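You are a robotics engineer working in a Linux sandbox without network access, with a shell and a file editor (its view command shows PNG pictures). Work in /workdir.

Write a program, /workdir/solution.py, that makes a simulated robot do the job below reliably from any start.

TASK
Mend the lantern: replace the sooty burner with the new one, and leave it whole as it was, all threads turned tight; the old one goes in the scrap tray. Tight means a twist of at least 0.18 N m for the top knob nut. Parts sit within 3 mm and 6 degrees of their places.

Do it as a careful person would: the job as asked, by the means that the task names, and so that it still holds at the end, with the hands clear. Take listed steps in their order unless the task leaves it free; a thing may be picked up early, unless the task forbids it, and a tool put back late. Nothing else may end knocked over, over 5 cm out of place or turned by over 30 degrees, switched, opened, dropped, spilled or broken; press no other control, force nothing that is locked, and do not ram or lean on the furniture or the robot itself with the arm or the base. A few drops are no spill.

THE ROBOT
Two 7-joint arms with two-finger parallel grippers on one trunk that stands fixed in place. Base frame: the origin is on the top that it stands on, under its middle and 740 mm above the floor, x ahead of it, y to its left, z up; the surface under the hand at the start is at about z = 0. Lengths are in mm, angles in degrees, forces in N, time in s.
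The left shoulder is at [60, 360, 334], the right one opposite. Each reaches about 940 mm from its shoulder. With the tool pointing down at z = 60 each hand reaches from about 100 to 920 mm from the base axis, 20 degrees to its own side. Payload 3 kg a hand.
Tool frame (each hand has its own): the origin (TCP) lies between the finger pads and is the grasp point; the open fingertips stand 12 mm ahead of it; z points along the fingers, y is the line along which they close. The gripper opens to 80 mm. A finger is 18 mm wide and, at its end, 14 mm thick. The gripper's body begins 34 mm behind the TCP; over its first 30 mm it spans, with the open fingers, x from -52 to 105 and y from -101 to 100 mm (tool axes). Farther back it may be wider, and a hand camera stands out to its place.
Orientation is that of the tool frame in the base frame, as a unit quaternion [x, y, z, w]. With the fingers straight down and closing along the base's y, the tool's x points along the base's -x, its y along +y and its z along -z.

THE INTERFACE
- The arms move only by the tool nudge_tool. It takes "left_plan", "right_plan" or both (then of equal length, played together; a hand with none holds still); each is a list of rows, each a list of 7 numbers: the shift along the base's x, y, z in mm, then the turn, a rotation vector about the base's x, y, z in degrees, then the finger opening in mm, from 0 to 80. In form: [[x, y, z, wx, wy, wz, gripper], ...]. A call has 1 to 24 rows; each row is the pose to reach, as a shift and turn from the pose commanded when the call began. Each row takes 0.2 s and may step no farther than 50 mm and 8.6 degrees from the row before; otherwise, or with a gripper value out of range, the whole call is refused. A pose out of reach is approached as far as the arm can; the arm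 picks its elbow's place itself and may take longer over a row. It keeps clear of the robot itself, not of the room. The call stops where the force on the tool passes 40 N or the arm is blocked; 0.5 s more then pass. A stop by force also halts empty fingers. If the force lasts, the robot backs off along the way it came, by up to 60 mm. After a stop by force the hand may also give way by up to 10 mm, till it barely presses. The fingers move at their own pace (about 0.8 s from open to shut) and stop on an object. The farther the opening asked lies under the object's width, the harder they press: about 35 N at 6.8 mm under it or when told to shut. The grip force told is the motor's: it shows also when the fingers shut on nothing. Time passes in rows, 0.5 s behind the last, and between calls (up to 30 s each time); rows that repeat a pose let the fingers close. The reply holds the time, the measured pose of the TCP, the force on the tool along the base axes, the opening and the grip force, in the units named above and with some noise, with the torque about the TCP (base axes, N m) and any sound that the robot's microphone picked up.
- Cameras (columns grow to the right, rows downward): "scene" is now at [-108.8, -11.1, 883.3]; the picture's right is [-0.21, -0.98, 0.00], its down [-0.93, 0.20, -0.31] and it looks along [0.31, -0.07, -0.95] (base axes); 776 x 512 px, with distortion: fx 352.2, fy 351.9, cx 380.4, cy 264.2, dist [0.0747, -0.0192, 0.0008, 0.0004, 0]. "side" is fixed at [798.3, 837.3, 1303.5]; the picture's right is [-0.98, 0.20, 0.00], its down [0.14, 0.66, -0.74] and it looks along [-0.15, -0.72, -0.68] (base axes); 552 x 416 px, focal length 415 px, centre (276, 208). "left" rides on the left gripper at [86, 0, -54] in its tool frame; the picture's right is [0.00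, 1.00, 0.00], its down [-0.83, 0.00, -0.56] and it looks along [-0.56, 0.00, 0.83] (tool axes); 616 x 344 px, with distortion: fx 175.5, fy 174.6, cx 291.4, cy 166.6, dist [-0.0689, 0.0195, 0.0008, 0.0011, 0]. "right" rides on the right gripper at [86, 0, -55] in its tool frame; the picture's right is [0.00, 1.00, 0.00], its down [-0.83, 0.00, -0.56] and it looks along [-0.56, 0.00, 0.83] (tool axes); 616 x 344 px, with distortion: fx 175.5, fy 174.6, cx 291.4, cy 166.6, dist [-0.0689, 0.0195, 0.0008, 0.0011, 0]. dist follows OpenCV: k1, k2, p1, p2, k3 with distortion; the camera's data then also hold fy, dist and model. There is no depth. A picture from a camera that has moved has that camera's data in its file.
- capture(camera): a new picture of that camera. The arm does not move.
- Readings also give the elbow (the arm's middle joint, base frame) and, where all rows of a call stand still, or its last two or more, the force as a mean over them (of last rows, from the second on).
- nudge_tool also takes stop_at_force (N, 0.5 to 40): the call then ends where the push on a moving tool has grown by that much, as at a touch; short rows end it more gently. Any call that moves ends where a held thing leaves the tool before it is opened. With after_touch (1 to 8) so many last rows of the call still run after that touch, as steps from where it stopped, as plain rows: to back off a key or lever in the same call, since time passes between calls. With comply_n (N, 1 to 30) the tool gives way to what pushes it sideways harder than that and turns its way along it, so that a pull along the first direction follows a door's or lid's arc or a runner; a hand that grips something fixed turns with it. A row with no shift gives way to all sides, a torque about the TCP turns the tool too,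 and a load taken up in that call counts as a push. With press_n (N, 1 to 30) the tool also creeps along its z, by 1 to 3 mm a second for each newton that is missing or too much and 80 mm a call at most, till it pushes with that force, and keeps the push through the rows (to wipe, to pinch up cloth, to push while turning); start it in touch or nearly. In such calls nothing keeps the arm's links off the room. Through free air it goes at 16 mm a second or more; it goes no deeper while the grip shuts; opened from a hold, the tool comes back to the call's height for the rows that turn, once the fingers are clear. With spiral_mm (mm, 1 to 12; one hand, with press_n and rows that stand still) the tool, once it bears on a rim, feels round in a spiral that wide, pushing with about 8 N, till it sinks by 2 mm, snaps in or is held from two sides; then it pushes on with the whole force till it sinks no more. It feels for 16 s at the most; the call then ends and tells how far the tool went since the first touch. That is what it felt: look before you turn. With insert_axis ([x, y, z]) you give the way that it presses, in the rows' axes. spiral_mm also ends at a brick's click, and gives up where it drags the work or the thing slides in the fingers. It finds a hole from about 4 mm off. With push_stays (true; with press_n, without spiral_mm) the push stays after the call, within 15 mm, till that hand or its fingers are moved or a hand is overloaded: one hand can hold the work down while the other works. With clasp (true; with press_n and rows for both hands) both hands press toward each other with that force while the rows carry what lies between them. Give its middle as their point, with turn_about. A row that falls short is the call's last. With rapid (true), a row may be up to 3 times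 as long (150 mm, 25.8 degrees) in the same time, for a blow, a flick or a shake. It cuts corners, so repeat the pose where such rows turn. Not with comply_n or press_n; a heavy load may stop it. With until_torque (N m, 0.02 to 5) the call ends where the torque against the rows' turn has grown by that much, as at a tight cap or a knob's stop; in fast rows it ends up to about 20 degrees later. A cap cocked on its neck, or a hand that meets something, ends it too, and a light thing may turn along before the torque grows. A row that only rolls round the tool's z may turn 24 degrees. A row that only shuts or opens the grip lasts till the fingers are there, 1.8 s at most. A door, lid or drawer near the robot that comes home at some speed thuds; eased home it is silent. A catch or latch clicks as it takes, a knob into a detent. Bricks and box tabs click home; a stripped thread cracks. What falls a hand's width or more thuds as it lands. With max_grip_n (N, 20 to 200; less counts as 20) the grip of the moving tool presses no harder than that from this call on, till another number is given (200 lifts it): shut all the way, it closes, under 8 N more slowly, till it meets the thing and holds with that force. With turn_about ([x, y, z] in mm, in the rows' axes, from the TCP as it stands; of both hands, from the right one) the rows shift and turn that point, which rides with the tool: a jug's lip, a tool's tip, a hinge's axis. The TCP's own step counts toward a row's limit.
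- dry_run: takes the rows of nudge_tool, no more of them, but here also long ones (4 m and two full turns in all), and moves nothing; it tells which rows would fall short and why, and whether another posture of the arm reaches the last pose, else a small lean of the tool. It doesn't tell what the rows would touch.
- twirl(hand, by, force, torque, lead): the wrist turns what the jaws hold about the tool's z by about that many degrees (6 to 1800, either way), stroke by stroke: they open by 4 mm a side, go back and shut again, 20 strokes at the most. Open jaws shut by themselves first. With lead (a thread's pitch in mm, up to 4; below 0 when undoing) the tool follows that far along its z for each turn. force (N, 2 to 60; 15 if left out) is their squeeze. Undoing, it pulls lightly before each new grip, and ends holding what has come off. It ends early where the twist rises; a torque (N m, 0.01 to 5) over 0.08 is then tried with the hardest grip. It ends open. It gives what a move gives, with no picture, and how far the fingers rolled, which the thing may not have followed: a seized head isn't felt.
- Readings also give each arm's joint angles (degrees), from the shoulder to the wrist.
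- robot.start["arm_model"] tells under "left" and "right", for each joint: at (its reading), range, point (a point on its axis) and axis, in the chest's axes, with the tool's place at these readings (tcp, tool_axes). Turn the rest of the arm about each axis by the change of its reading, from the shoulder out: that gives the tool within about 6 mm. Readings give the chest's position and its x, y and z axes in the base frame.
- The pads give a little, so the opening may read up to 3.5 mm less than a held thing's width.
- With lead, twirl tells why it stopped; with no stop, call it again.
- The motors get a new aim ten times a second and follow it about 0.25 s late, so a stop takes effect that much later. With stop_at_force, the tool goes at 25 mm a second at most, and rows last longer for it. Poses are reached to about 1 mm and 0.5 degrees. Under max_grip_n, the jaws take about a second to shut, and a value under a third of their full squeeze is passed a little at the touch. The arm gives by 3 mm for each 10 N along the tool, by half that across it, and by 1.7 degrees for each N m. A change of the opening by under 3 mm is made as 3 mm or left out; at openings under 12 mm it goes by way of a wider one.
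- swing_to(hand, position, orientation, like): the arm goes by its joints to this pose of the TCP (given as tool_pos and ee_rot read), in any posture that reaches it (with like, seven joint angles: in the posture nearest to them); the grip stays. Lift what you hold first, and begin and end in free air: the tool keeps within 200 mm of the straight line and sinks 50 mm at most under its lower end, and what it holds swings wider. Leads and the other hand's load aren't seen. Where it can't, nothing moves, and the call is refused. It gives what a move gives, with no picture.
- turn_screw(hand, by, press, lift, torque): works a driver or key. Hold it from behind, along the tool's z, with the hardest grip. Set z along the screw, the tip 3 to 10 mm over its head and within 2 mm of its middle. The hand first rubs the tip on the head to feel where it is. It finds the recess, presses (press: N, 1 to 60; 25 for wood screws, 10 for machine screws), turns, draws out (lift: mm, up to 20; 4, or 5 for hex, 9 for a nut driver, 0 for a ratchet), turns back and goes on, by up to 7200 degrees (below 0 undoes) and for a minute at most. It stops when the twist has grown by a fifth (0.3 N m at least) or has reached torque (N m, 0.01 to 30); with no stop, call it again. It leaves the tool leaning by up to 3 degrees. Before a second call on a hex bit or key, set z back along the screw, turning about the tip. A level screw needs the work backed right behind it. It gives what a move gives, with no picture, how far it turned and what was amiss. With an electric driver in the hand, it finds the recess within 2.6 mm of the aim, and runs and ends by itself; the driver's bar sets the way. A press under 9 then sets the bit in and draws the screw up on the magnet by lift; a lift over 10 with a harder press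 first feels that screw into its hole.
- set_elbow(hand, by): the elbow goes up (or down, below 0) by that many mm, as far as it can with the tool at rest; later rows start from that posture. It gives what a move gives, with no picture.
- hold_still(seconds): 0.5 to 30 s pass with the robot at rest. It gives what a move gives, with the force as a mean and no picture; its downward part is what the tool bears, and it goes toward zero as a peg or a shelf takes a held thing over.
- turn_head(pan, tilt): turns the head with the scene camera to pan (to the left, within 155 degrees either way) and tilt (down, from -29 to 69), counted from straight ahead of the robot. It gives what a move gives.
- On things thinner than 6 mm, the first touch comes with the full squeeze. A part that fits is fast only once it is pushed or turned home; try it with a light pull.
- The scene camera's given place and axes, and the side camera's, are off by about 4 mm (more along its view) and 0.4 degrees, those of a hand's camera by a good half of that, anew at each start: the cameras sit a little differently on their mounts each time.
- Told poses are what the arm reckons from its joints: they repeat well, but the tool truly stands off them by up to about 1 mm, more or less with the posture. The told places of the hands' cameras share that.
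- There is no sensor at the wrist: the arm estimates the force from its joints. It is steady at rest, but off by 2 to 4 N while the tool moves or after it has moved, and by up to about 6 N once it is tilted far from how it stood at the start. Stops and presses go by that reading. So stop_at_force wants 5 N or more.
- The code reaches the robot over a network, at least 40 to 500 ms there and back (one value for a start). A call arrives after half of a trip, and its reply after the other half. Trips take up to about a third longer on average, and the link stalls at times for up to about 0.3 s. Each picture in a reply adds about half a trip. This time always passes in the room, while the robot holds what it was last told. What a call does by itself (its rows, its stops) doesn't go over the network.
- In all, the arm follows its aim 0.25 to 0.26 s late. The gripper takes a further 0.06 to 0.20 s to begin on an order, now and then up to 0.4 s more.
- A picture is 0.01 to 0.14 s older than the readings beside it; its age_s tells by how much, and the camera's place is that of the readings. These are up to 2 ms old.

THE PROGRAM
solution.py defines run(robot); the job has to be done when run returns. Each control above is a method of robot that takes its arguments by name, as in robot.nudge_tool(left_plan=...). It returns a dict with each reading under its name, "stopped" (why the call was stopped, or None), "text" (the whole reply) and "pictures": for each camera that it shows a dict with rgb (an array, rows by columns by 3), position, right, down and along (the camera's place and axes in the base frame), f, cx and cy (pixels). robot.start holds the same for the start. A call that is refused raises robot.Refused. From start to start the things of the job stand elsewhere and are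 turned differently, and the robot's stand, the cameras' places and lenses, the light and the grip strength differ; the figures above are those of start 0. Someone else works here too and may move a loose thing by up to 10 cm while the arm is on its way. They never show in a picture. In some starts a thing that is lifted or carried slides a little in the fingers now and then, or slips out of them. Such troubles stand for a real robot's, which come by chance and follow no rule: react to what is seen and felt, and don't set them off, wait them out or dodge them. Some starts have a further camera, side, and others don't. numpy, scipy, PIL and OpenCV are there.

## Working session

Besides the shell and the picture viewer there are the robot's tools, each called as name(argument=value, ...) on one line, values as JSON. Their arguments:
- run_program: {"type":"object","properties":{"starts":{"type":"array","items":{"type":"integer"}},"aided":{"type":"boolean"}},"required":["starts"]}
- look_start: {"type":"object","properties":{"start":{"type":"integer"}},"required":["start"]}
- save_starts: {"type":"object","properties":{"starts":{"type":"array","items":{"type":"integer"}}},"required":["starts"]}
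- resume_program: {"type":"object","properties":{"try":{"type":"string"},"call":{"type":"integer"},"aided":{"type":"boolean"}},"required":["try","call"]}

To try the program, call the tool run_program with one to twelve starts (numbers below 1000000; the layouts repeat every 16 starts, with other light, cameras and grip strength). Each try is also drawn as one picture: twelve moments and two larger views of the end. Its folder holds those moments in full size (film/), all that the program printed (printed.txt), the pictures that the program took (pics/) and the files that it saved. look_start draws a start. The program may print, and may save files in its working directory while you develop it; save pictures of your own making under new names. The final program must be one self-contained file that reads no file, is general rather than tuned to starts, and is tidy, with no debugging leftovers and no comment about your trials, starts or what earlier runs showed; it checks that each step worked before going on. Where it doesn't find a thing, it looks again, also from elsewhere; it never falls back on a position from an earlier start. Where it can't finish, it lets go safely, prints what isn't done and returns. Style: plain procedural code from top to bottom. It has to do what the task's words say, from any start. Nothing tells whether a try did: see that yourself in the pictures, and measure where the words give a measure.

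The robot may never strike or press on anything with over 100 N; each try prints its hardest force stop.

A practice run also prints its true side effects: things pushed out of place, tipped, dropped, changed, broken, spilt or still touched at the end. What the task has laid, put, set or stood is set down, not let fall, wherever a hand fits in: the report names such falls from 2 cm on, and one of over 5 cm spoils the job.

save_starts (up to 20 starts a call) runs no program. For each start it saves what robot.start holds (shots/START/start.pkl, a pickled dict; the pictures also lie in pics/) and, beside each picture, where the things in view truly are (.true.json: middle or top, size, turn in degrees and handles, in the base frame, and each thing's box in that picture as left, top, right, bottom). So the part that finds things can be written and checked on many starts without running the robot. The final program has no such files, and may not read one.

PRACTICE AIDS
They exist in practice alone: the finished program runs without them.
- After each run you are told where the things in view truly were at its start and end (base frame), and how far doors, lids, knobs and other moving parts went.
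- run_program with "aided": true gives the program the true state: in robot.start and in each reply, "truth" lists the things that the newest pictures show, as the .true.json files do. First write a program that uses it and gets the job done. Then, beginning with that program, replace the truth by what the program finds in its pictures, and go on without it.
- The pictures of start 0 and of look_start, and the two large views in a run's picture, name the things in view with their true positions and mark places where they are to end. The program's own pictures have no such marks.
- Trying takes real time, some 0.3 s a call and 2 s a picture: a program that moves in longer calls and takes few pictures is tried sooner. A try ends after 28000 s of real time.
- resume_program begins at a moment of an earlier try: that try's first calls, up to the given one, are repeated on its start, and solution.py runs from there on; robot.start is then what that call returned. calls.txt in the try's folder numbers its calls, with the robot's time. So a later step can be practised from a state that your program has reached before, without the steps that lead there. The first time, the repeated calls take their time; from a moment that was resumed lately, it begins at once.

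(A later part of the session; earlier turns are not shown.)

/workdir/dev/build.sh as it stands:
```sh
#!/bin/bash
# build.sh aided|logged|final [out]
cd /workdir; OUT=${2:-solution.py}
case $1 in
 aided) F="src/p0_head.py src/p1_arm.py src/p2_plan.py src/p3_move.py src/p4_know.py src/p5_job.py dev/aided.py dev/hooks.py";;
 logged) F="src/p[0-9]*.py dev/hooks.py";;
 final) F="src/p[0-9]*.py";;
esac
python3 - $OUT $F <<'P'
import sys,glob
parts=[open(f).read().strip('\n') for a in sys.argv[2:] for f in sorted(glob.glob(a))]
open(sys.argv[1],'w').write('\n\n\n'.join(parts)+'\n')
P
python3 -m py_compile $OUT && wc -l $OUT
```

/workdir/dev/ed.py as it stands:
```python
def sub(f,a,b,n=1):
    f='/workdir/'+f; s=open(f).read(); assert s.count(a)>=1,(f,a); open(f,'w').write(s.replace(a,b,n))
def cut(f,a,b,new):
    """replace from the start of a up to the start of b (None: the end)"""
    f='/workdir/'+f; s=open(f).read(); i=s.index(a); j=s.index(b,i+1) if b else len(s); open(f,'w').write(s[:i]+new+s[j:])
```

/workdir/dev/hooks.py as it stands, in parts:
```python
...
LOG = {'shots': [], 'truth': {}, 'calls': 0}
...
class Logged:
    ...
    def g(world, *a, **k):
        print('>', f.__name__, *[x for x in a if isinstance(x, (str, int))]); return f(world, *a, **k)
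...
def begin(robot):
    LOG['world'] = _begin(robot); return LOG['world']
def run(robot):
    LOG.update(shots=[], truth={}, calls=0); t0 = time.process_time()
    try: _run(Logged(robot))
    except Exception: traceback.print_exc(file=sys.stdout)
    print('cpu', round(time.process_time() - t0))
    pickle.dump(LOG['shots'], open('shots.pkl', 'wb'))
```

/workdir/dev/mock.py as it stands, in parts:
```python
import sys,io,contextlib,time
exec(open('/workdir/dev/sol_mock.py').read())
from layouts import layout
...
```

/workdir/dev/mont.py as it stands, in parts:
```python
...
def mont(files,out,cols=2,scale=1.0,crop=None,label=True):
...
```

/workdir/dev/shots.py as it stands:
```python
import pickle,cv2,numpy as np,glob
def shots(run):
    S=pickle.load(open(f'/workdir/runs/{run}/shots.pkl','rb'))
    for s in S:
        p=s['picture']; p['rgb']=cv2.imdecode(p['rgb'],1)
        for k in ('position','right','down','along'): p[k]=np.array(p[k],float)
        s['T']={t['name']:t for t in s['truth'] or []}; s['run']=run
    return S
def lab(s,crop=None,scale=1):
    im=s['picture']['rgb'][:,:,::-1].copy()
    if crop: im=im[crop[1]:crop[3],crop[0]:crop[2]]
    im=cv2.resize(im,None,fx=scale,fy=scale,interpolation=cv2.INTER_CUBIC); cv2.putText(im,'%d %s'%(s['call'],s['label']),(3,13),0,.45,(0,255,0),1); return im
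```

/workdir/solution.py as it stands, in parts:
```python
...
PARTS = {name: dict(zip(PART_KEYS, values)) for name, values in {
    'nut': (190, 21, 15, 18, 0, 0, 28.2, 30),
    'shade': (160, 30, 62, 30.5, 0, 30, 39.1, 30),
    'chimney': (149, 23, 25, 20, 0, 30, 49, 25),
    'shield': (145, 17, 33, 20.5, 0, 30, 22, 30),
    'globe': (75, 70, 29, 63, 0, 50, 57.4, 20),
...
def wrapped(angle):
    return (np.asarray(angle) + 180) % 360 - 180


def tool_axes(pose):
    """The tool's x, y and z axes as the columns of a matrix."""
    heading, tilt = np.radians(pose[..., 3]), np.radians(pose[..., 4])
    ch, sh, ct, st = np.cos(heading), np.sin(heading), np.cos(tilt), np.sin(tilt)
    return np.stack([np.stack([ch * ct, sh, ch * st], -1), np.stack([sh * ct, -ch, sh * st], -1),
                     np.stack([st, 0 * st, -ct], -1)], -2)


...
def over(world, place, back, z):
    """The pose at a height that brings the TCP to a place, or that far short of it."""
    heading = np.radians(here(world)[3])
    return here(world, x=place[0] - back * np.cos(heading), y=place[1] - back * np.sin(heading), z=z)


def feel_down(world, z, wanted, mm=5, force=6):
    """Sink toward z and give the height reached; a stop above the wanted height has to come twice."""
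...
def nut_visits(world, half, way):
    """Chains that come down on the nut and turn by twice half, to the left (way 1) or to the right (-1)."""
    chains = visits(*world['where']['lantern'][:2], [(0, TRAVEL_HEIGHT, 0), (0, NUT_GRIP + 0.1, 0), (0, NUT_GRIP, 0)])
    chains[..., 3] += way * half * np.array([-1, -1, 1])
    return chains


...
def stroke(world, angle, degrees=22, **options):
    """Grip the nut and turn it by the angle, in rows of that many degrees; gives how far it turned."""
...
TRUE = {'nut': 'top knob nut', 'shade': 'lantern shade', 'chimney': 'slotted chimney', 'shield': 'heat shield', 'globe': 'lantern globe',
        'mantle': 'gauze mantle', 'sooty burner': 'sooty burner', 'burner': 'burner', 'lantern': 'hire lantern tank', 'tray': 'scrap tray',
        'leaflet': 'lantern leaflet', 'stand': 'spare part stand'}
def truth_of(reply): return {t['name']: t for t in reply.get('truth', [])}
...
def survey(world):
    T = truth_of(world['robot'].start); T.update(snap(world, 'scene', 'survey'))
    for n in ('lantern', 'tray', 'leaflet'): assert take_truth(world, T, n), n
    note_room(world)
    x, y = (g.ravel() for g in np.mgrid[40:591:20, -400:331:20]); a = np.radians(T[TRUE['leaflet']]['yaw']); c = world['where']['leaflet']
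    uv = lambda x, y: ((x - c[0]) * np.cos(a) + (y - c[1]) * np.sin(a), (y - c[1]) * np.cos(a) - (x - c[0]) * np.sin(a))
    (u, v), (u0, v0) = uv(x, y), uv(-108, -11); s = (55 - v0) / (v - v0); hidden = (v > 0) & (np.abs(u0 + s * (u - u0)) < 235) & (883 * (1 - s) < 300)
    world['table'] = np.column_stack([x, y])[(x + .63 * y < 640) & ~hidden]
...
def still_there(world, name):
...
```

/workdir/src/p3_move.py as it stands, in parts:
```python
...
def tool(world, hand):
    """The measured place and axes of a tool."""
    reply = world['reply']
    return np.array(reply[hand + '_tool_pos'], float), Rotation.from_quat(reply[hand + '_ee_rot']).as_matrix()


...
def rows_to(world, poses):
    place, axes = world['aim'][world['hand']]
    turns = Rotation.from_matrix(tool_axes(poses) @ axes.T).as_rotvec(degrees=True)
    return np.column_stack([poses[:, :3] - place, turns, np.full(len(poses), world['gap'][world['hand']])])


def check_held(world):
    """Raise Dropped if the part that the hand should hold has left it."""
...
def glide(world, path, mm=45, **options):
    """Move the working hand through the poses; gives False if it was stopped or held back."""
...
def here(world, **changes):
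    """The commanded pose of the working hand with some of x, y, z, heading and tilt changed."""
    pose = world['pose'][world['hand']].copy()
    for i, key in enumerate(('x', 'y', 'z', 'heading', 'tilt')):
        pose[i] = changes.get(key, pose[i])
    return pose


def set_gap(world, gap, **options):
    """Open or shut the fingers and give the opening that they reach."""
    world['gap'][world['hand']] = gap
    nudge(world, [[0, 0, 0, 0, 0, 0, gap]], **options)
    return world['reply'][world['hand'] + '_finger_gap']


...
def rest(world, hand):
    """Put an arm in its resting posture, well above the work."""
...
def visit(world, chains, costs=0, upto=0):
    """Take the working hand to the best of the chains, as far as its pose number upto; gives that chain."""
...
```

```bash
cd /workdir; cat > /tmp/e.py <<'P'
import sys; sys.path.insert(0,'/workdir/dev')
from ed import *
sub('src/p3_move.py',"""    turns = Rotation.from_matrix(tool_axes(poses) @ axes.T).as_rotvec(degrees=True)
""","""    turns = Rotation.from_matrix(tool_axes(poses) @ axes.T).as_rotvec(degrees=True)
    for i in range(1, len(turns)):
        if np.linalg.norm(turns[i] - turns[i - 1]) > 180:
            turns[i] *= 1 - 360 / np.linalg.norm(turns[i])
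""")
cut('dev/hooks.py',"def run(robot):",None,'''def run(robot):
    import contextlib
    LOG.update(shots=[], truth={}, calls=0); t0 = time.process_time()
    with open('log.txt', 'w', buffering=1) as f, contextlib.redirect_stdout(f if not hasattr(robot, 'worst') else sys.stdout):
        try: _run(Logged(robot))
        except Exception as e: traceback.print_exc(file=sys.stdout); print('CRASH', repr(e)[:80])
    print('cpu', round(time.process_time() - t0), ' | '.join(l.strip()[:70] for l in open('log.txt') if l.startswith(('SETBACK', 'Not done', 'CRASH')))[:400])
    pickle.dump(LOG['shots'], open('shots.pkl', 'wb'))
''')
P
python3 /tmp/e.py; cat > dev/x2.py <<'E'
def state(world, tag):
    r, h = world['reply'], world['hand']; T = truth_of(r); a, b = T[TRUE['lantern']], T[TRUE['nut']]
    print('S', tag, 'rel %.0f' % wrapped(a['yaw'] - b['yaw']), 'tank', a['yaw'], a['centre'][:2], a['tilt'], 'z %.1f' % r[h + '_tool_pos'][2], 'F', np.round(r[h + '_wrist_force']), 'Tz', r[h + '_torque'][2], 'grip', r[h + '_finger_force'], r['stopped'] or '')
    return wrapped(a['yaw'] - b['yaw'])
def regrip(world, z, heading):
    glide(world, [here(world, z=tool(world, world['hand'])[0][2])]); set_gap(world, 40)
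    T = truth_of(world['reply']); c = T[TRUE['nut']]['centre']
    glide(world, [here(world, x=c[0], y=c[1], z=z, tilt=0)]); glide(world, [here(world, heading=heading)]); state(world, 'open')
def _run(robot):
    world = begin(robot); survey(world)
    for hand in ('right', 'left'): rest(world, hand)
    world['gap']['left'] = 50; PARTS['nut']['squeeze'] = 200
    visit(world, nut_visits(world, 87, 1)); still_there(world, 'nut'); h0 = here(world)[3]
    glide(world, [over(world, world['where']['nut'], 0, 215)], 20); set_gap(world, 33)
    print('touch', feel_down(world, 196, 300, 1.5)); state(world, 'touch')
    for press, z in ((10, 208), (15, 211), (20, 212), (28, 212), (20, 208)):
        regrip(world, 212, h0 + 60); rel = state(world, 'before')
        stroke(world, rel + 42, 8, press_n=20); state(world, 'loosened')
        regrip(world, z, h0 + 150); print('TRIAL', press, z)
        for k in range(11):
            stroke(world, -6, 3, press_n=press); state(world, k)
E
dev/build.sh aided /tmp/a.py; cat /tmp/a.py dev/x2.py > solution.py; python3 -m py_compile solution.py
```

```text
1266 /tmp/a.py
```

run_program(starts=[5,12], aided=true)

```text
start 5: the program ran to its end; ended at 167 s after 114 calls; force stops 0; side effects: lp nut is still touched; picture: runs/025_start5/film.png
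truly, at the start (base frame, mm): hire lantern tank middle [81.0, -149.0, 99.0], turned -59.0 degrees; burner middle [245.0, -383.0, 21.0], turned -30.0 degrees; gauze mantle middle [80.0, -148.0, 117.0], turned -59.0 degrees; lantern globe middle [80.0, -148.0, 110.0], turned -59.0 degrees; heat shield middle [80.0, -148.0, 153.0], turned -59.0 degrees; slotted chimney middle [80.0, -148.0, 160.0], turned -59.0 degrees; lantern shade middle [80.0, -148.0, 175.0], turned -59.0 degrees; top knob nut middle [80.0, -148.0, 200.0], turned -59.0 degrees; sooty burner middle [80.0, -148.0, 87.0], turned -59.0 degrees; scrap tray top [209.0, 228.0, 4.0], turned -110.0 degrees; lantern leaflet middle [370.0, -116.0, 133.0], turned -77.0 degrees; teal t-shirt middle [621.0, -516.0, 37.0], its own corners (two of the hem, then the upper outer ends) [[542.0, -520.0, 6.0], [614.0, -512.0, 6.0], [670.0, -614.0, 6.0], [566.0, -439.0, 6.0]], the middle of its top edge [705.0, -538.0, 10.0], 21% lying open
truly, at the end (base frame, mm): hire lantern tank middle [79.0, -151.0, 99.0], turned -63.0 degrees; burner middle [245.0, -383.0, 21.0], turned -30.0 degrees; gauze mantle middle [79.0, -150.0, 117.0], turned -63.0 degrees; lantern globe middle [79.0, -150.0, 110.0], turned -63.0 degrees; heat shield middle [79.0, -150.0, 153.0], turned -67.0 degrees; slotted chimney middle [79.0, -150.0, 160.0], turned -68.0 degrees; lantern shade middle [79.0, -150.0, 175.0], turned -70.0 degrees; top knob nut middle [79.0, -150.0, 200.0], turned -98.0 degrees; sooty burner middle [79.0, -150.0, 87.0], turned -63.0 degrees; scrap tray top [209.0, 228.0, 4.0], turned -110.0 degrees; lantern leaflet middle [370.0, -116.0, 133.0], turned -77.0 degrees; spare part stand middle [240.0, -420.0, 11.0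], turned -86.0 degrees; scrap tray middle [209.0, 228.0, 15.0], turned -110.0 degrees
udge l n5 [  78.6 -149.1  207. ] h108 t0 g39.8 F[ 0 -1  0] Tz0.07 q[ 11  18  78 133 -25  46  34]  
S open rel -25 tank -61.0 [78.0, -150.0] 0 z 207.0 F [-0. -1.  0.] Tz 0.07 grip 0.0 
TRIAL 20 208
  #104 t154 nudge l n3 [  78.4 -150.1  206.8] h102 t-0 g27.7 F[ 1  7 19] Tz0.23 q[ 10  19  78 133 -27  46  29] {'press_n': 20} 
S 0 rel -20 tank -62.0 [79.0, -151.0] 0 z 206.8 F [ 1.  7. 19.] Tz 0.23 grip 35.9 
  #105 t155 nudge l n3 [  78.4 -150.2  206.6] h96 t-0 g27.7 F[ 2  6 20] Tz0.17 q[ 10  20  79 133 -28  46  24] {'press_n': 20} 
S 1 rel -14 tank -62.0 [79.0, -151.0] 0 z 206.6 F [ 2.  6. 20.] Tz 0.17 grip 35.8 
  #106 t157 nudge l n3 [  78.6 -150.2  206.4] h91 t0 g27.7 F[ 3  6 19] Tz0.17 q[  9  22  79 133 -30  47  20] {'press_n': 20} 
S 2 rel -9 tank -62.0 [79.0, -151.0] 0 z 206.4 F [ 3.  6. 19.] Tz 0.17 grip 35.7 
  #107 t158 nudge l n3 [  78.9 -150.3  206.2] h85 t-0 g27.7 F[ 3  7 21] Tz0.25 q[  9  23  80 133 -31  48  15] {'press_n': 20} 
S 3 rel -3 tank -62.0 [79.0, -151.0] 0 z 206.2 F [ 3.  7. 21.] Tz 0.25 grip 35.6 
  #108 t159 nudge l n3 [  79.2 -150.2  205.9] h79 t-0 g27.7 F[ 1  1 17] Tz0.41 q[  8  24  80 132 -33  48  10] {'press_n': 20} 
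S 4 rel 1 tank -63.0 [79.0, -151.0] 0 z 205.9 F [ 1.  1. 17.] Tz 0.41 grip 35.9 
  #109 t161 nudge l n3 [  79.2 -150.3  205.7] h73 t-0 g27.7 F[ 2  2 17] Tz0.55 q[  8  25  81 132 -34  48   5] {'press_n': 20} 
S 5 rel 7 tank -63.0 [79.0, -151.0] 0 z 205.7 F [ 2.  2. 17.] Tz 0.55 grip 35.9 
  #110 t162 nudge l n3 [  79.1 -150.3  205.5] h67 t0 g27.7 F[ 2  3 19] Tz0.49 q[  8  26  81 132 -36  49   0] {'press_n': 20} 
S 6 rel 12 tank -63.0 [79.0, -151.0] 0 z 205.5 F [ 2.  3. 19.] Tz 0.49 grip 35.9 
  #111 t163 nudge l n3 [  79.1 -150.3  205.5] h61 t0 g27.7 F[ 2  3 20] Tz0.54 q[  8  28  82 132 -37  50  -5] {'press_n': 20} 
S 7 rel 18 tank -63.0 [79.0, -151.0] 0 z 205.5 F [ 2.  3. 20.] Tz 0.54 grip 35.8 
  #112 t165 nudge l n3 [  79.1 -150.3  205.4] h55 t-0 g27.7 F[ 2  1 21] Tz0.45 q[  7  29  82 132 -38  51 -10] {'press_n': 20} 
S 8 rel 24 tank -63.0 [79.0, -151.0] 0 z 205.4 F [ 2.  1. 21.] Tz 0.45 grip 35.5 
  #113 t166 nudge l n3 [  79.1 -150.3  205.4] h49 t-0 g27.7 F[ 2  2 20] Tz0.62 q[  7  30  82 132 -40  51 -15] {'press_n': 20} 
S 9 rel 30 tank -63.0 [79.0, -151.0] 0 z 205.4 F [ 2.  2. 20.] Tz 0.62 grip 35.1 
  #114 t167 nudge l n3 [  79.1 -150.4  205.4] h44 t0 g27.7 F[ 2  1 21] Tz0.80 q[  7  31  83 132 -41  52 -20] {'press_n': 20} 
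S 10 rel 35 tank -63.0 [79.0, -151.0] 0 z 205.4 F [ 2.  1. 21.] Tz 0.8 grip 35.1 
cpu 2

start 12: the program ran to its end; ended at 164 s after 113 calls; force stops 0; side effects: lp nut is still touched; picture: runs/025_start12/film.png
truly, at the start (base frame, mm): hire lantern tank middle [139.0, -105.0, 99.0], turned -160.0 degrees; burner middle [261.0, -476.0, 21.0], turned -50.0 degrees; gauze mantle middle [140.0, -105.0, 117.0], turned -160.0 degrees; lantern globe middle [140.0, -105.0, 110.0], turned -160.0 degrees; heat shield middle [140.0, -105.0, 153.0], turned -160.0 degrees; lantern shade middle [140.0, -105.0, 175.0], turned -160.0 degrees; top knob nut middle [140.0, -105.0, 200.0], turned -160.0 degrees; sooty burner middle [140.0, -105.0, 87.0], turned -160.0 degrees; scrap tray top [233.0, 216.0, 4.0], turned -87.0 degrees; lantern leaflet middle [418.0, -105.0, 133.0], turned -97.0 degrees; teal t-shirt middle [621.0, -566.0, 37.0], its own corners (two of the hem, then the upper outer ends) [[542.0, -570.0, 6.0], [614.0, -562.0, 6.0], [670.0, -664.0, 6.0], [566.0, -489.0, 6.0]], the middle of its top edge [705.0, -588.0, 10.0], 21% lying open; washing basket middle [618.0, -575.0, 40.0], turned -90.0 degrees
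truly, at the end (base frame, mm): hire lantern tank middle [138.0, -109.0, 99.0], turned -160.0 degrees; burner middle [261.0, -476.0, 21.0], turned -50.0 degrees; gauze mantle middle [140.0, -109.0, 117.0], turned -160.0 degrees; lantern globe middle [140.0, -108.0, 110.0], turned -160.0 degrees; heat shield middle [139.0, -109.0, 153.0], turned -160.0 degrees; lantern shade middle [138.0, -109.0, 175.0], turned -160.0 degrees; top knob nut middle [139.0, -109.0, 200.0], turned -179.0 degrees; sooty burner middle [140.0, -109.0, 87.0], turned -160.0 degrees; scrap tray top [233.0, 216.0, 4.0], turned -87.0 degrees; lantern leaflet middle [418.0, -105.0, 133.0], turned -97.0 degrees; scrap tray middle [233.0, 216.0, 15.0], turned -87.0 degrees; spare part stand middle [218.0, -449.0, 11.0], turned -97.0 degrees
0, -109.0] 0 z 205.6 F [ 0. -1.  0.] Tz -0.2 grip 0.0 
TRIAL 20 208
  #103 t150 nudge l n3 [ 138.9 -108.3  205.6] h162 t-0 g27.8 F[-2  4 19] Tz-0.11 q[ 62  -2  19 141   0  40  62] {'press_n': 20} 
S 0 rel -37 tank -159.0 [138.0, -109.0] 0 z 205.6 F [-2.  4. 19.] Tz -0.11 grip 30.2 
  #104 t152 nudge l n3 [ 139.  -108.3  205.4] h156 t-1 g27.8 F[-2  5 22] Tz0.02 q[ 62  -2  19 141   1  40  56] {'press_n': 20} 
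S 1 rel -31 tank -159.0 [138.0, -109.0] 0 z 205.4 F [-2.  5. 22.] Tz 0.02 grip 29.8 
  #105 t153 nudge l n3 [ 139.1 -108.3  205.1] h150 t-0 g27.8 F[-2  5 18] Tz0.04 q[ 62  -2  19 141   1  40  50] {'press_n': 20} 
S 2 rel -26 tank -159.0 [138.0, -109.0] 0 z 205.1 F [-2.  5. 18.] Tz 0.04 grip 29.9 
  #106 t154 nudge l n3 [ 139.1 -108.4  205.1] h144 t-0 g27.8 F[-2  6 22] Tz0.09 q[ 62  -1  19 141   1  40  44] {'press_n': 20} 
S 3 rel -20 tank -159.0 [138.0, -109.0] 0 z 205.1 F [-2.  6. 22.] Tz 0.09 grip 29.5 
  #107 t156 nudge l n3 [ 139.1 -108.5  205.1] h138 t-0 g27.8 F[-2  5 19] Tz0.15 q[ 61  -1  19 141   1  40  38] {'press_n': 20} 
S 4 rel -14 tank -159.0 [138.0, -109.0] 0 z 205.1 F [-2.  5. 19.] Tz 0.15 grip 29.6 
  #108 t157 nudge l n3 [ 139.1 -108.3  204.8] h132 t-0 g27.8 F[-2  5 19] Tz-0.04 q[ 61  -1  19 141   1  40  32] {'press_n': 20} 
      TRUTH heat shield [ 140. -105.  153.] -> [ 138. -109.  153.] tilt 0 yaw -160.0
S 5 rel -8 tank -159.0 [138.0, -109.0] 0 z 204.8 F [-2.  5. 19.] Tz -0.04 grip 29.2 
  #109 t158 nudge l n3 [ 139.2 -108.4  204.9] h127 t-0 g27.8 F[-3  6 21] Tz0.27 q[ 61  -1  19 141   1  40  26] {'press_n': 20} 
S 6 rel -2 tank -159.0 [138.0, -109.0] 0 z 204.9 F [-3.  6. 21.] Tz 0.27 grip 30.4 
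  #110 t160 nudge l n3 [ 139.2 -108.4  204.8] h121 t-0 g27.8 F[-3  5 18] Tz0.16 q[ 61  -1  19 141   1  40  20] {'press_n': 20} 
S 7 rel 4 tank -159.0 [138.0, -109.0] 0 z 204.8 F [-3.  5. 18.] Tz 0.16 grip 29.5 
  #111 t161 nudge l n3 [ 139.3 -108.4  204.8] h114 t-0 g27.8 F[-4  5 21] Tz0.27 q[ 61  -1  19 141   1  40  14] {'press_n': 20} 
S 8 rel 10 tank -159.0 [138.0, -109.0] 0 z 204.8 F [-4.  5. 21.] Tz 0.27 grip 29.7 
  #112 t162 nudge l n3 [ 139.4 -108.4  204.7] h109 t-0 g27.8 F[-3  7 23] Tz0.14 q[ 61  -1  20 141   1  40   9] {'press_n': 20} 
S 9 rel 15 tank -159.0 [138.0, -109.0] 0 z 204.7 F [-3.  7. 23.] Tz 0.14 grip 29.6 
  #113 t163 nudge l n3 [ 139.5 -108.6  204.7] h103 t-0 g27.8 F[-3  6 20] Tz0.30 q[ 61  -1  20 141   1  40   3] {'press_n': 20} 
S 10 rel 19 tank -160.0 [138.0, -109.0] 0 z 204.7 F [-3.  6. 20.] Tz 0.3 grip 29.7 
cpu 1
```

```bash
cd /workdir; sed -i "s/f if not hasattr(robot, 'worst') else sys.stdout/f if type(robot).__name__ != 'Mock' else sys.stdout/" dev/hooks.py; for s in 5 12; do echo == $s; grep "^S \|^TRIAL\|^touch" runs/025_start$s/printed.txt | python3 -c "
import sys,re
out=''
for l in sys.stdin:
    if not l.startswith('S '): out+='\n'+l.strip()+': '; continue
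    m=re.match(r'S (\w+) rel (\S+) tank (\S+) \[(.*?)\] (\S+) z (\S+) F \[(.*?)\] Tz (\S+) grip (\S+)',l); g=m.groups()
    out+=('%s|%s|%s|%s  '%(g[1],g[2][:-2],g[5][1:],g[7])) if g[0].isdigit() else '\n   %s rel %s tank %s %s z%s Tz %s;'%(g[0],g[1],g[2],g[3],g[5],g[7])
print(out)"; done
```

```text
== 5

touch 202.0: 
   touch rel 0 tank -59.0 81.0, -149.0 z202.0 Tz 0.02;
   open rel 0 tank -59.0 81.0, -149.0 z212.1 Tz 0.16;
   before rel 0 tank -59.0 81.0, -149.0 z212.1 Tz 0.16;
   loosened rel -40 tank -59.0 81.0, -149.0 z211.2 Tz 0.19;
   open rel -40 tank -59.0 81.0, -149.0 z207.3 Tz 0.03;
TRIAL 10 208: -34|-59|06.8|0.04  -28|-59|06.7|0.11  -22|-59|06.7|0.09  -16|-59|06.7|0.27  2|-58|06.3|0.46  8|-58|06.2|0.45  13|-58|06.2|0.28  15|-58|05.8|0.34  16|-58|05.4|0.44  22|-58|05.4|0.54  28|-58|05.4|0.55  
   open rel 27 tank -59.0 79.0, -150.0 z210.8 Tz 0.16;
   before rel 27 tank -59.0 79.0, -150.0 z210.8 Tz 0.16;
   loosened rel -40 tank -58.0 79.0, -150.0 z210.8 Tz 0.18;
   open rel -40 tank -58.0 79.0, -150.0 z210.3 Tz 0.2;
TRIAL 15 211: -35|-58|10.2|0.1  -30|-59|10.1|0.1  -24|-59|10.0|0.01  -18|-59|10.0|0.17  -12|-59|10.0|0.25  -6|-59|09.9|0.35  -1|-59|09.9|0.25  5|-59|09.5|0.18  10|-59|09.4|0.37  14|-59|09.2|0.34  18|-59|08.8|0.58  
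   open rel 18 tank -59.0 79.0, -150.0 z211.3 Tz -0.02;
   before rel 18 tank -59.0 79.0, -150.0 z211.3 Tz -0.02;
   loosened rel -37 tank -59.0 79.0, -150.0 z211.0 Tz 0.26;
   open rel -39 tank -60.0 79.0, -150.0 z210.4 Tz -0.09;
TRIAL 20 212: -37|-60|08.7|0.25  -31|-60|08.6|0.27  -25|-60|08.4|0.12  -19|-60|08.2|0.18  -14|-60|07.7|0.2  -9|-60|07.3|0.21  -3|-60|07.2|0.27  2|-60|07.1|0.25  7|-60|06.8|0.34  12|-60|06.1|0.36  16|-60|05.5|0.44  
   open rel 16 tank -60.0 79.0, -150.0 z210.4 Tz 0.03;
   before rel 16 tank -60.0 79.0, -150.0 z210.4 Tz 0.03;
   loosened rel -33 tank -60.0 79.0, -150.0 z208.6 Tz -0.06;
   open rel -51 tank -61.0 78.0, -150.0 z211.7 Tz 0.13;
TRIAL 28 212: -44|-61|11.3|0.25  -38|-61|11.4|0.09  -32|-61|11.1|0.03  -26|-61|11.1|0.13  -20|-61|11.2|0.2  -15|-62|11.0|0.28  -9|-62|11.1|0.1  -3|-62|11.1|0.33  3|-62|11.1|0.22  9|-62|11.0|0.35  14|-62|11.0|0.46  
   open rel 15 tank -62.0 79.0, -151.0 z209.6 Tz 0.11;
   before rel 15 tank -62.0 79.0, -151.0 z209.6 Tz 0.11;
   loosened rel -25 tank -61.0 78.0, -150.0 z206.7 Tz -0.11;
   open rel -25 tank -61.0 78.0, -150.0 z207.0 Tz 0.07;
TRIAL 20 208: -20|-62|06.8|0.23  -14|-62|06.6|0.17  -9|-62|06.4|0.17  -3|-62|06.2|0.25  1|-63|05.9|0.41  7|-63|05.7|0.55  12|-63|05.5|0.49  18|-63|05.5|0.54  24|-63|05.4|0.45  30|-63|05.4|0.62  35|-63|05.4|0.8  
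== 12

touch 201.6: 
   touch rel 0 tank -160.0 139.0, -105.0 z201.6 Tz 0.2;
   open rel 0 tank -160.0 139.0, -105.0 z212.1 Tz 0.01;
   before rel 0 tank -160.0 139.0, -105.0 z212.1 Tz 0.01;
   loosened rel -42 tank -160.0 139.0, -105.0 z211.8 Tz 0.15;
   open rel -42 tank -160.0 139.0, -105.0 z205.4 Tz 0.04;
TRIAL 10 208: -37|-160|05.5|0.02  -30|-160|05.5|-0.1  -24|-160|05.5|0.09  -19|-160|05.5|-0.1  -13|-160|05.5|0.17  3|-159|05.3|0.12  9|-159|05.3|0.43  15|-159|05.3|0.4  19|-159|05.2|0.35  22|-159|05.0|0.51  28|-159|05.0|0.47  
   open rel 29 tank -159.0 139.0, -105.0 z210.9 Tz 0.04;
   before rel 29 tank -159.0 139.0, -105.0 z210.9 Tz 0.04;
   loosened rel -36 tank -159.0 139.0, -105.0 z210.5 Tz -0.03;
   open rel -36 tank -159.0 139.0, -105.0 z208.5 Tz -0.04;
TRIAL 15 211: -30|-159|08.5|-0.11  -24|-159|08.5|0.12  -18|-159|08.5|0.04  -7|-159|08.3|0.07  -1|-159|08.3|0.13  5|-159|08.3|0.16  11|-159|08.3|0.15  16|-159|08.1|-0.01  18|-160|07.7|0.28  19|-160|07.0|0.29  19|-160|06.5|0.47  
   open rel 19 tank -160.0 139.0, -106.0 z210.1 Tz 0.03;
   before rel 19 tank -160.0 139.0, -106.0 z210.1 Tz 0.03;
   loosened rel -37 tank -157.0 138.0, -107.0 z209.4 Tz 0.11;
   open rel -50 tank -160.0 138.0, -107.0 z208.9 Tz 0.02;
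TRIAL 20 212: -44|-160|08.8|0.03  -38|-160|08.6|0.12  -32|-160|08.4|0.19  -26|-160|08.3|-0.05  -20|-160|08.2|0.15  -14|-160|08.2|0.05  -8|-160|08.1|0.21  -2|-160|08.1|0.22  4|-160|08.2|0.18  9|-160|08.1|0.01  15|-160|08.1|0.33  
   open rel 15 tank -160.0 139.0, -108.0 z208.8 Tz 0.0;
   before rel 15 tank -160.0 139.0, -108.0 z208.8 Tz 0.0;
   loosened rel -30 tank -159.0 138.0, -108.0 z207.7 Tz -0.09;
   open rel -30 tank -159.0 138.0, -108.0 z209.1 Tz -0.12;
TRIAL 28 212: -23|-159|09.0|-0.05  -17|-159|08.7|-0.11  -12|-159|08.5|0.01  -6|-159|08.4|0.12  0|-159|08.2|0.14  6|-159|08.0|0.1  9|-159|07.1|0.12  10|-159|05.1|0.04  15|-159|04.8|0.22  20|-159|04.8|0.35  26|-159|04.8|0.34  
   open rel 27 tank -159.0 138.0, -109.0 z208.6 Tz -0.04;
   before rel 27 tank -159.0 138.0, -109.0 z208.6 Tz -0.04;
   loosened rel -42 tank -159.0 138.0, -109.0 z208.0 Tz -0.02;
   open rel -42 tank -159.0 138.0, -109.0 z205.6 Tz -0.2;
TRIAL 20 208: -37|-159|05.6|-0.11  -31|-159|05.4|0.02  -26|-159|05.1|0.04  -20|-159|05.1|0.09  -14|-159|05.1|0.15  -8|-159|04.8|-0.04  -2|-159|04.9|0.27  4|-159|04.8|0.16  10|-159|04.8|0.27  15|-159|04.7|0.14  19|-160|04.7|0.3  
```

```bash
cd /workdir
for r in 022_start1 022_start2 022_start7 024_start{0,3,4,5,6,8,9,12,14}; do echo -n "$r: "; grep "  held " runs/$r/printed.txt | python3 -c "
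import sys,re
G=dict(nut=18,shade=30.5,chimney=20,shield=20.5,globe=63,mantle=27,burner=28.5)
for l in sys.stdin:
    m=re.search(r'held (\w+) \[(.*)\] tilt (\S+)',l); v=list(map(float,m[2].split())); 
    print('%s(%.0f,%.1f,%s)'%(m[1][:3],(v[0]**2+v[1]**2)**.5,-v[2]-G[m[1]],m[3]),end=' ')
print()"; done; grep -h "in tray" runs/024*/printed.txt | tr '\n' ' '; for s in 0 3 5 6 8 9 12 14; do echo -n "$s: "; sed -n '/> thread burner/,/> screw_on/p' runs/024_start$s/printed.txt | grep -c spiral_mm; done
```

```text
022_start1: nut(0,0.3,0) sha(1,1.4,0) 
022_start2: nut(1,0.3,0) sha(1,1.9,1) chi(1,-0.2,0) shi(1,0.3,0) glo(1,0.6,0) man(1,-0.4,0) bur(3,-0.4,0) man(0,0.1,0) glo(1,-0.3,0) shi(1,-0.2,0) chi(1,1.3,0) sha(0,1.2,0) sha(0,0.3,0) sha(0,0.1,0) 
022_start7: nut(0,0.0,0) sha(1,1.2,0) chi(1,0.0,0) shi(0,-0.4,0) glo(1,0.1,0) man(0,-0.2,0) bur(3,-0.1,0) man(2,-0.3,0) glo(1,0.0,0) 
024_start0: nut(1,0.1,0) sha(1,1.4,0) chi(0,-0.2,0) shi(2,0.1,0) glo(3,0.2,0) man(1,0.5,0) bur(2,-0.5,0) man(1,-1.0,1) glo(1,0.1,0) shi(1,-0.5,0) chi(1,0.3,0) sha(1,0.8,0) nut(0,-0.4,0) 
024_start3: nut(1,-0.7,0) sha(1,0.7,0) chi(1,-0.4,0) shi(2,0.5,0) glo(0,1.1,1) man(1,-0.1,0) bur(3,0.4,0) man(0,-1.2,0) glo(0,-0.1,0) shi(0,0.1,0) chi(0,0.3,0) sha(0,1.1,0) nut(1,-0.2,0) 
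024_start4: nut(1,-0.6,0) 
024_start5: nut(1,1.5,1) sha(2,1.2,0) chi(2,0.6,0) shi(0,0.2,0) glo(1,-0.3,0) man(1,0.0,0) bur(4,3.3,0) man(1,-0.8,0) glo(0,-0.6,0) shi(0,0.6,0) chi(1,-1.6,0) sha(2,1.3,0) nut(1,1.4,1) 
024_start6: nut(1,2.4,0) sha(1,7.8,1) chi(0,0.2,0) shi(1,-0.1,0) glo(1,0.4,0) man(2,0.1,0) bur(2,-0.2,0) man(0,-0.2,0) glo(1,-0.2,0) shi(1,0.1,0) chi(2,-2.2,0) sha(0,1.3,0) nut(2,4.4,1) 
024_start8: nut(1,-0.7,0) sha(1,0.2,0) chi(0,0.2,0) shi(1,0.1,0) glo(0,0.8,0) man(1,0.2,0) bur(4,0.4,1) man(1,-0.3,0) glo(1,-0.2,0) shi(1,-0.6,0) chi(0,0.8,0) sha(1,0.8,0) nut(0,-0.5,0) 
024_start9: nut(1,0.3,0) sha(1,1.8,0) chi(1,0.3,0) shi(1,0.6,1) glo(1,-0.1,0) man(1,0.7,1) bur(2,-0.3,0) man(0,0.4,0) glo(1,0.2,0) shi(1,2.8,0) chi(0,0.3,0) sha(0,3.8,0) nut(1,0.0,0) 
024_start12: nut(1,0.2,0) sha(0,0.8,0) chi(0,-0.2,0) shi(2,0.8,1) glo(1,0.3,0) man(1,-0.6,0) bur(2,0.7,0) man(1,-0.2,0) glo(1,0.2,0) shi(0,0.1,0) chi(1,-1.3,0) sha(1,1.2,0) nut(0,0.0,0) 
024_start14: nut(0,0.8,0) sha(1,0.4,0) chi(1,0.7,0) shi(1,0.9,0) glo(1,-0.1,0) man(1,-0.1,0) bur(2,-0.4,0) man(1,-0.9,0) glo(1,0.3,0) shi(1,4.4,1) chi(0,1.4,0) sha(1,0.9,1) nut(0,0.0,1) nut(0,0.1,0) 
      in tray [188.0, 219.0, 16.0] 0       in tray [238.0, 217.0, 16.0] 0       in tray [165.0, 188.0, 16.0] 0       in tray [253.0, 211.0, 16.0] 0       in tray [221.0, 237.0, 16.0] 0       in tray [261.0, 271.0, 16.0] 0       in tray [251.0, 356.0, 16.0] 0       in tray [242.0, 207.0, 16.0] 0 0: 4
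3: 6
5: 5
6: 2
8: 4
9: 5
12: 3
14: 3
```

View /workdir/runs/024_start10/film.png

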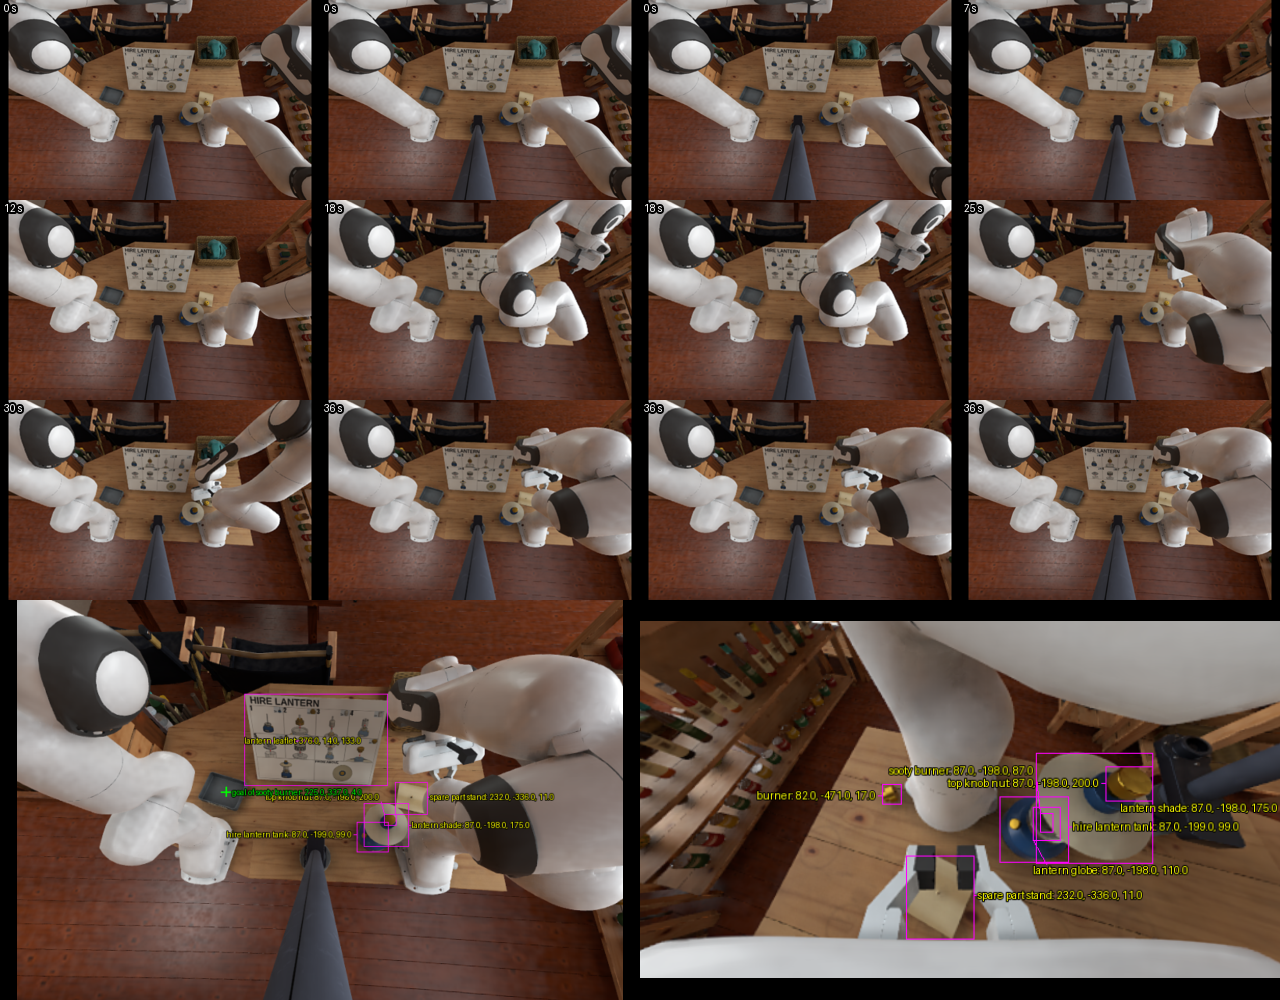

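```bash
cd /workdir; python3 - <<'P'
import sys; sys.path.insert(0,'/workdir/dev')
from shots import *; from mont import mont
S=shots('024_start9'); print([(i,s['label']) for i,s in enumerate(S)])
H=[s for s in S if s['camera']!='scene' and not s['label'].startswith('look lantern')]
mont([lab(s,(140,0,460,300)) for s in H[:20]],'pics/a.png',5)
mont([lab(s,(140,0,460,300)) for s in H[20:50]],'pics/b.png',6)
P
```

```text
[(0, 'survey'), (1, 'survey rest'), (2, 'find burner'), (3, 'look burner'), (4, 'look burner'), (5, 'look nut'), (6, 'held nut'), (7, 'look nut'), (8, 'look shade'), (9, 'held shade'), (10, 'look shade'), (11, 'look chimney'), (12, 'held chimney'), (13, 'look chimney'), (14, 'look shield'), (15, 'held shield'), (16, 'look shield'), (17, 'look globe'), (18, 'held globe'), (19, 'look globe'), (20, 'look mantle'), (21, 'held mantle'), (22, 'look mantle'), (23, 'look sooty burner'), (24, 'look tray'), (25, 'in tray'), (26, 'look burner'), (27, 'look lantern'), (28, 'held burner'), (29, 'after burner'), (30, 'look mantle'), (31, 'look lantern'), (32, 'held mantle'), (33, 'after mantle'), (34, 'look globe'), (35, 'look lantern'), (36, 'held globe'), (37, 'after globe'), (38, 'look shield'), (39, 'look lantern'), (40, 'held shield'), (41, 'after shield'), (42, 'look chimney'), (43, 'moved chimney'), (44, 'look chimney'), (45, 'moved chimney'), (46, 'look chimney'), (47, 'look lantern'), (48, 'held chimney'), (49, 'after chimney'), (50, 'look shade'), (51, 'look lantern'), (52, 'held shade'), (53, 'after shade'), (54, 'look nut'), (55, 'look lantern'), (56, 'held nut')]
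```

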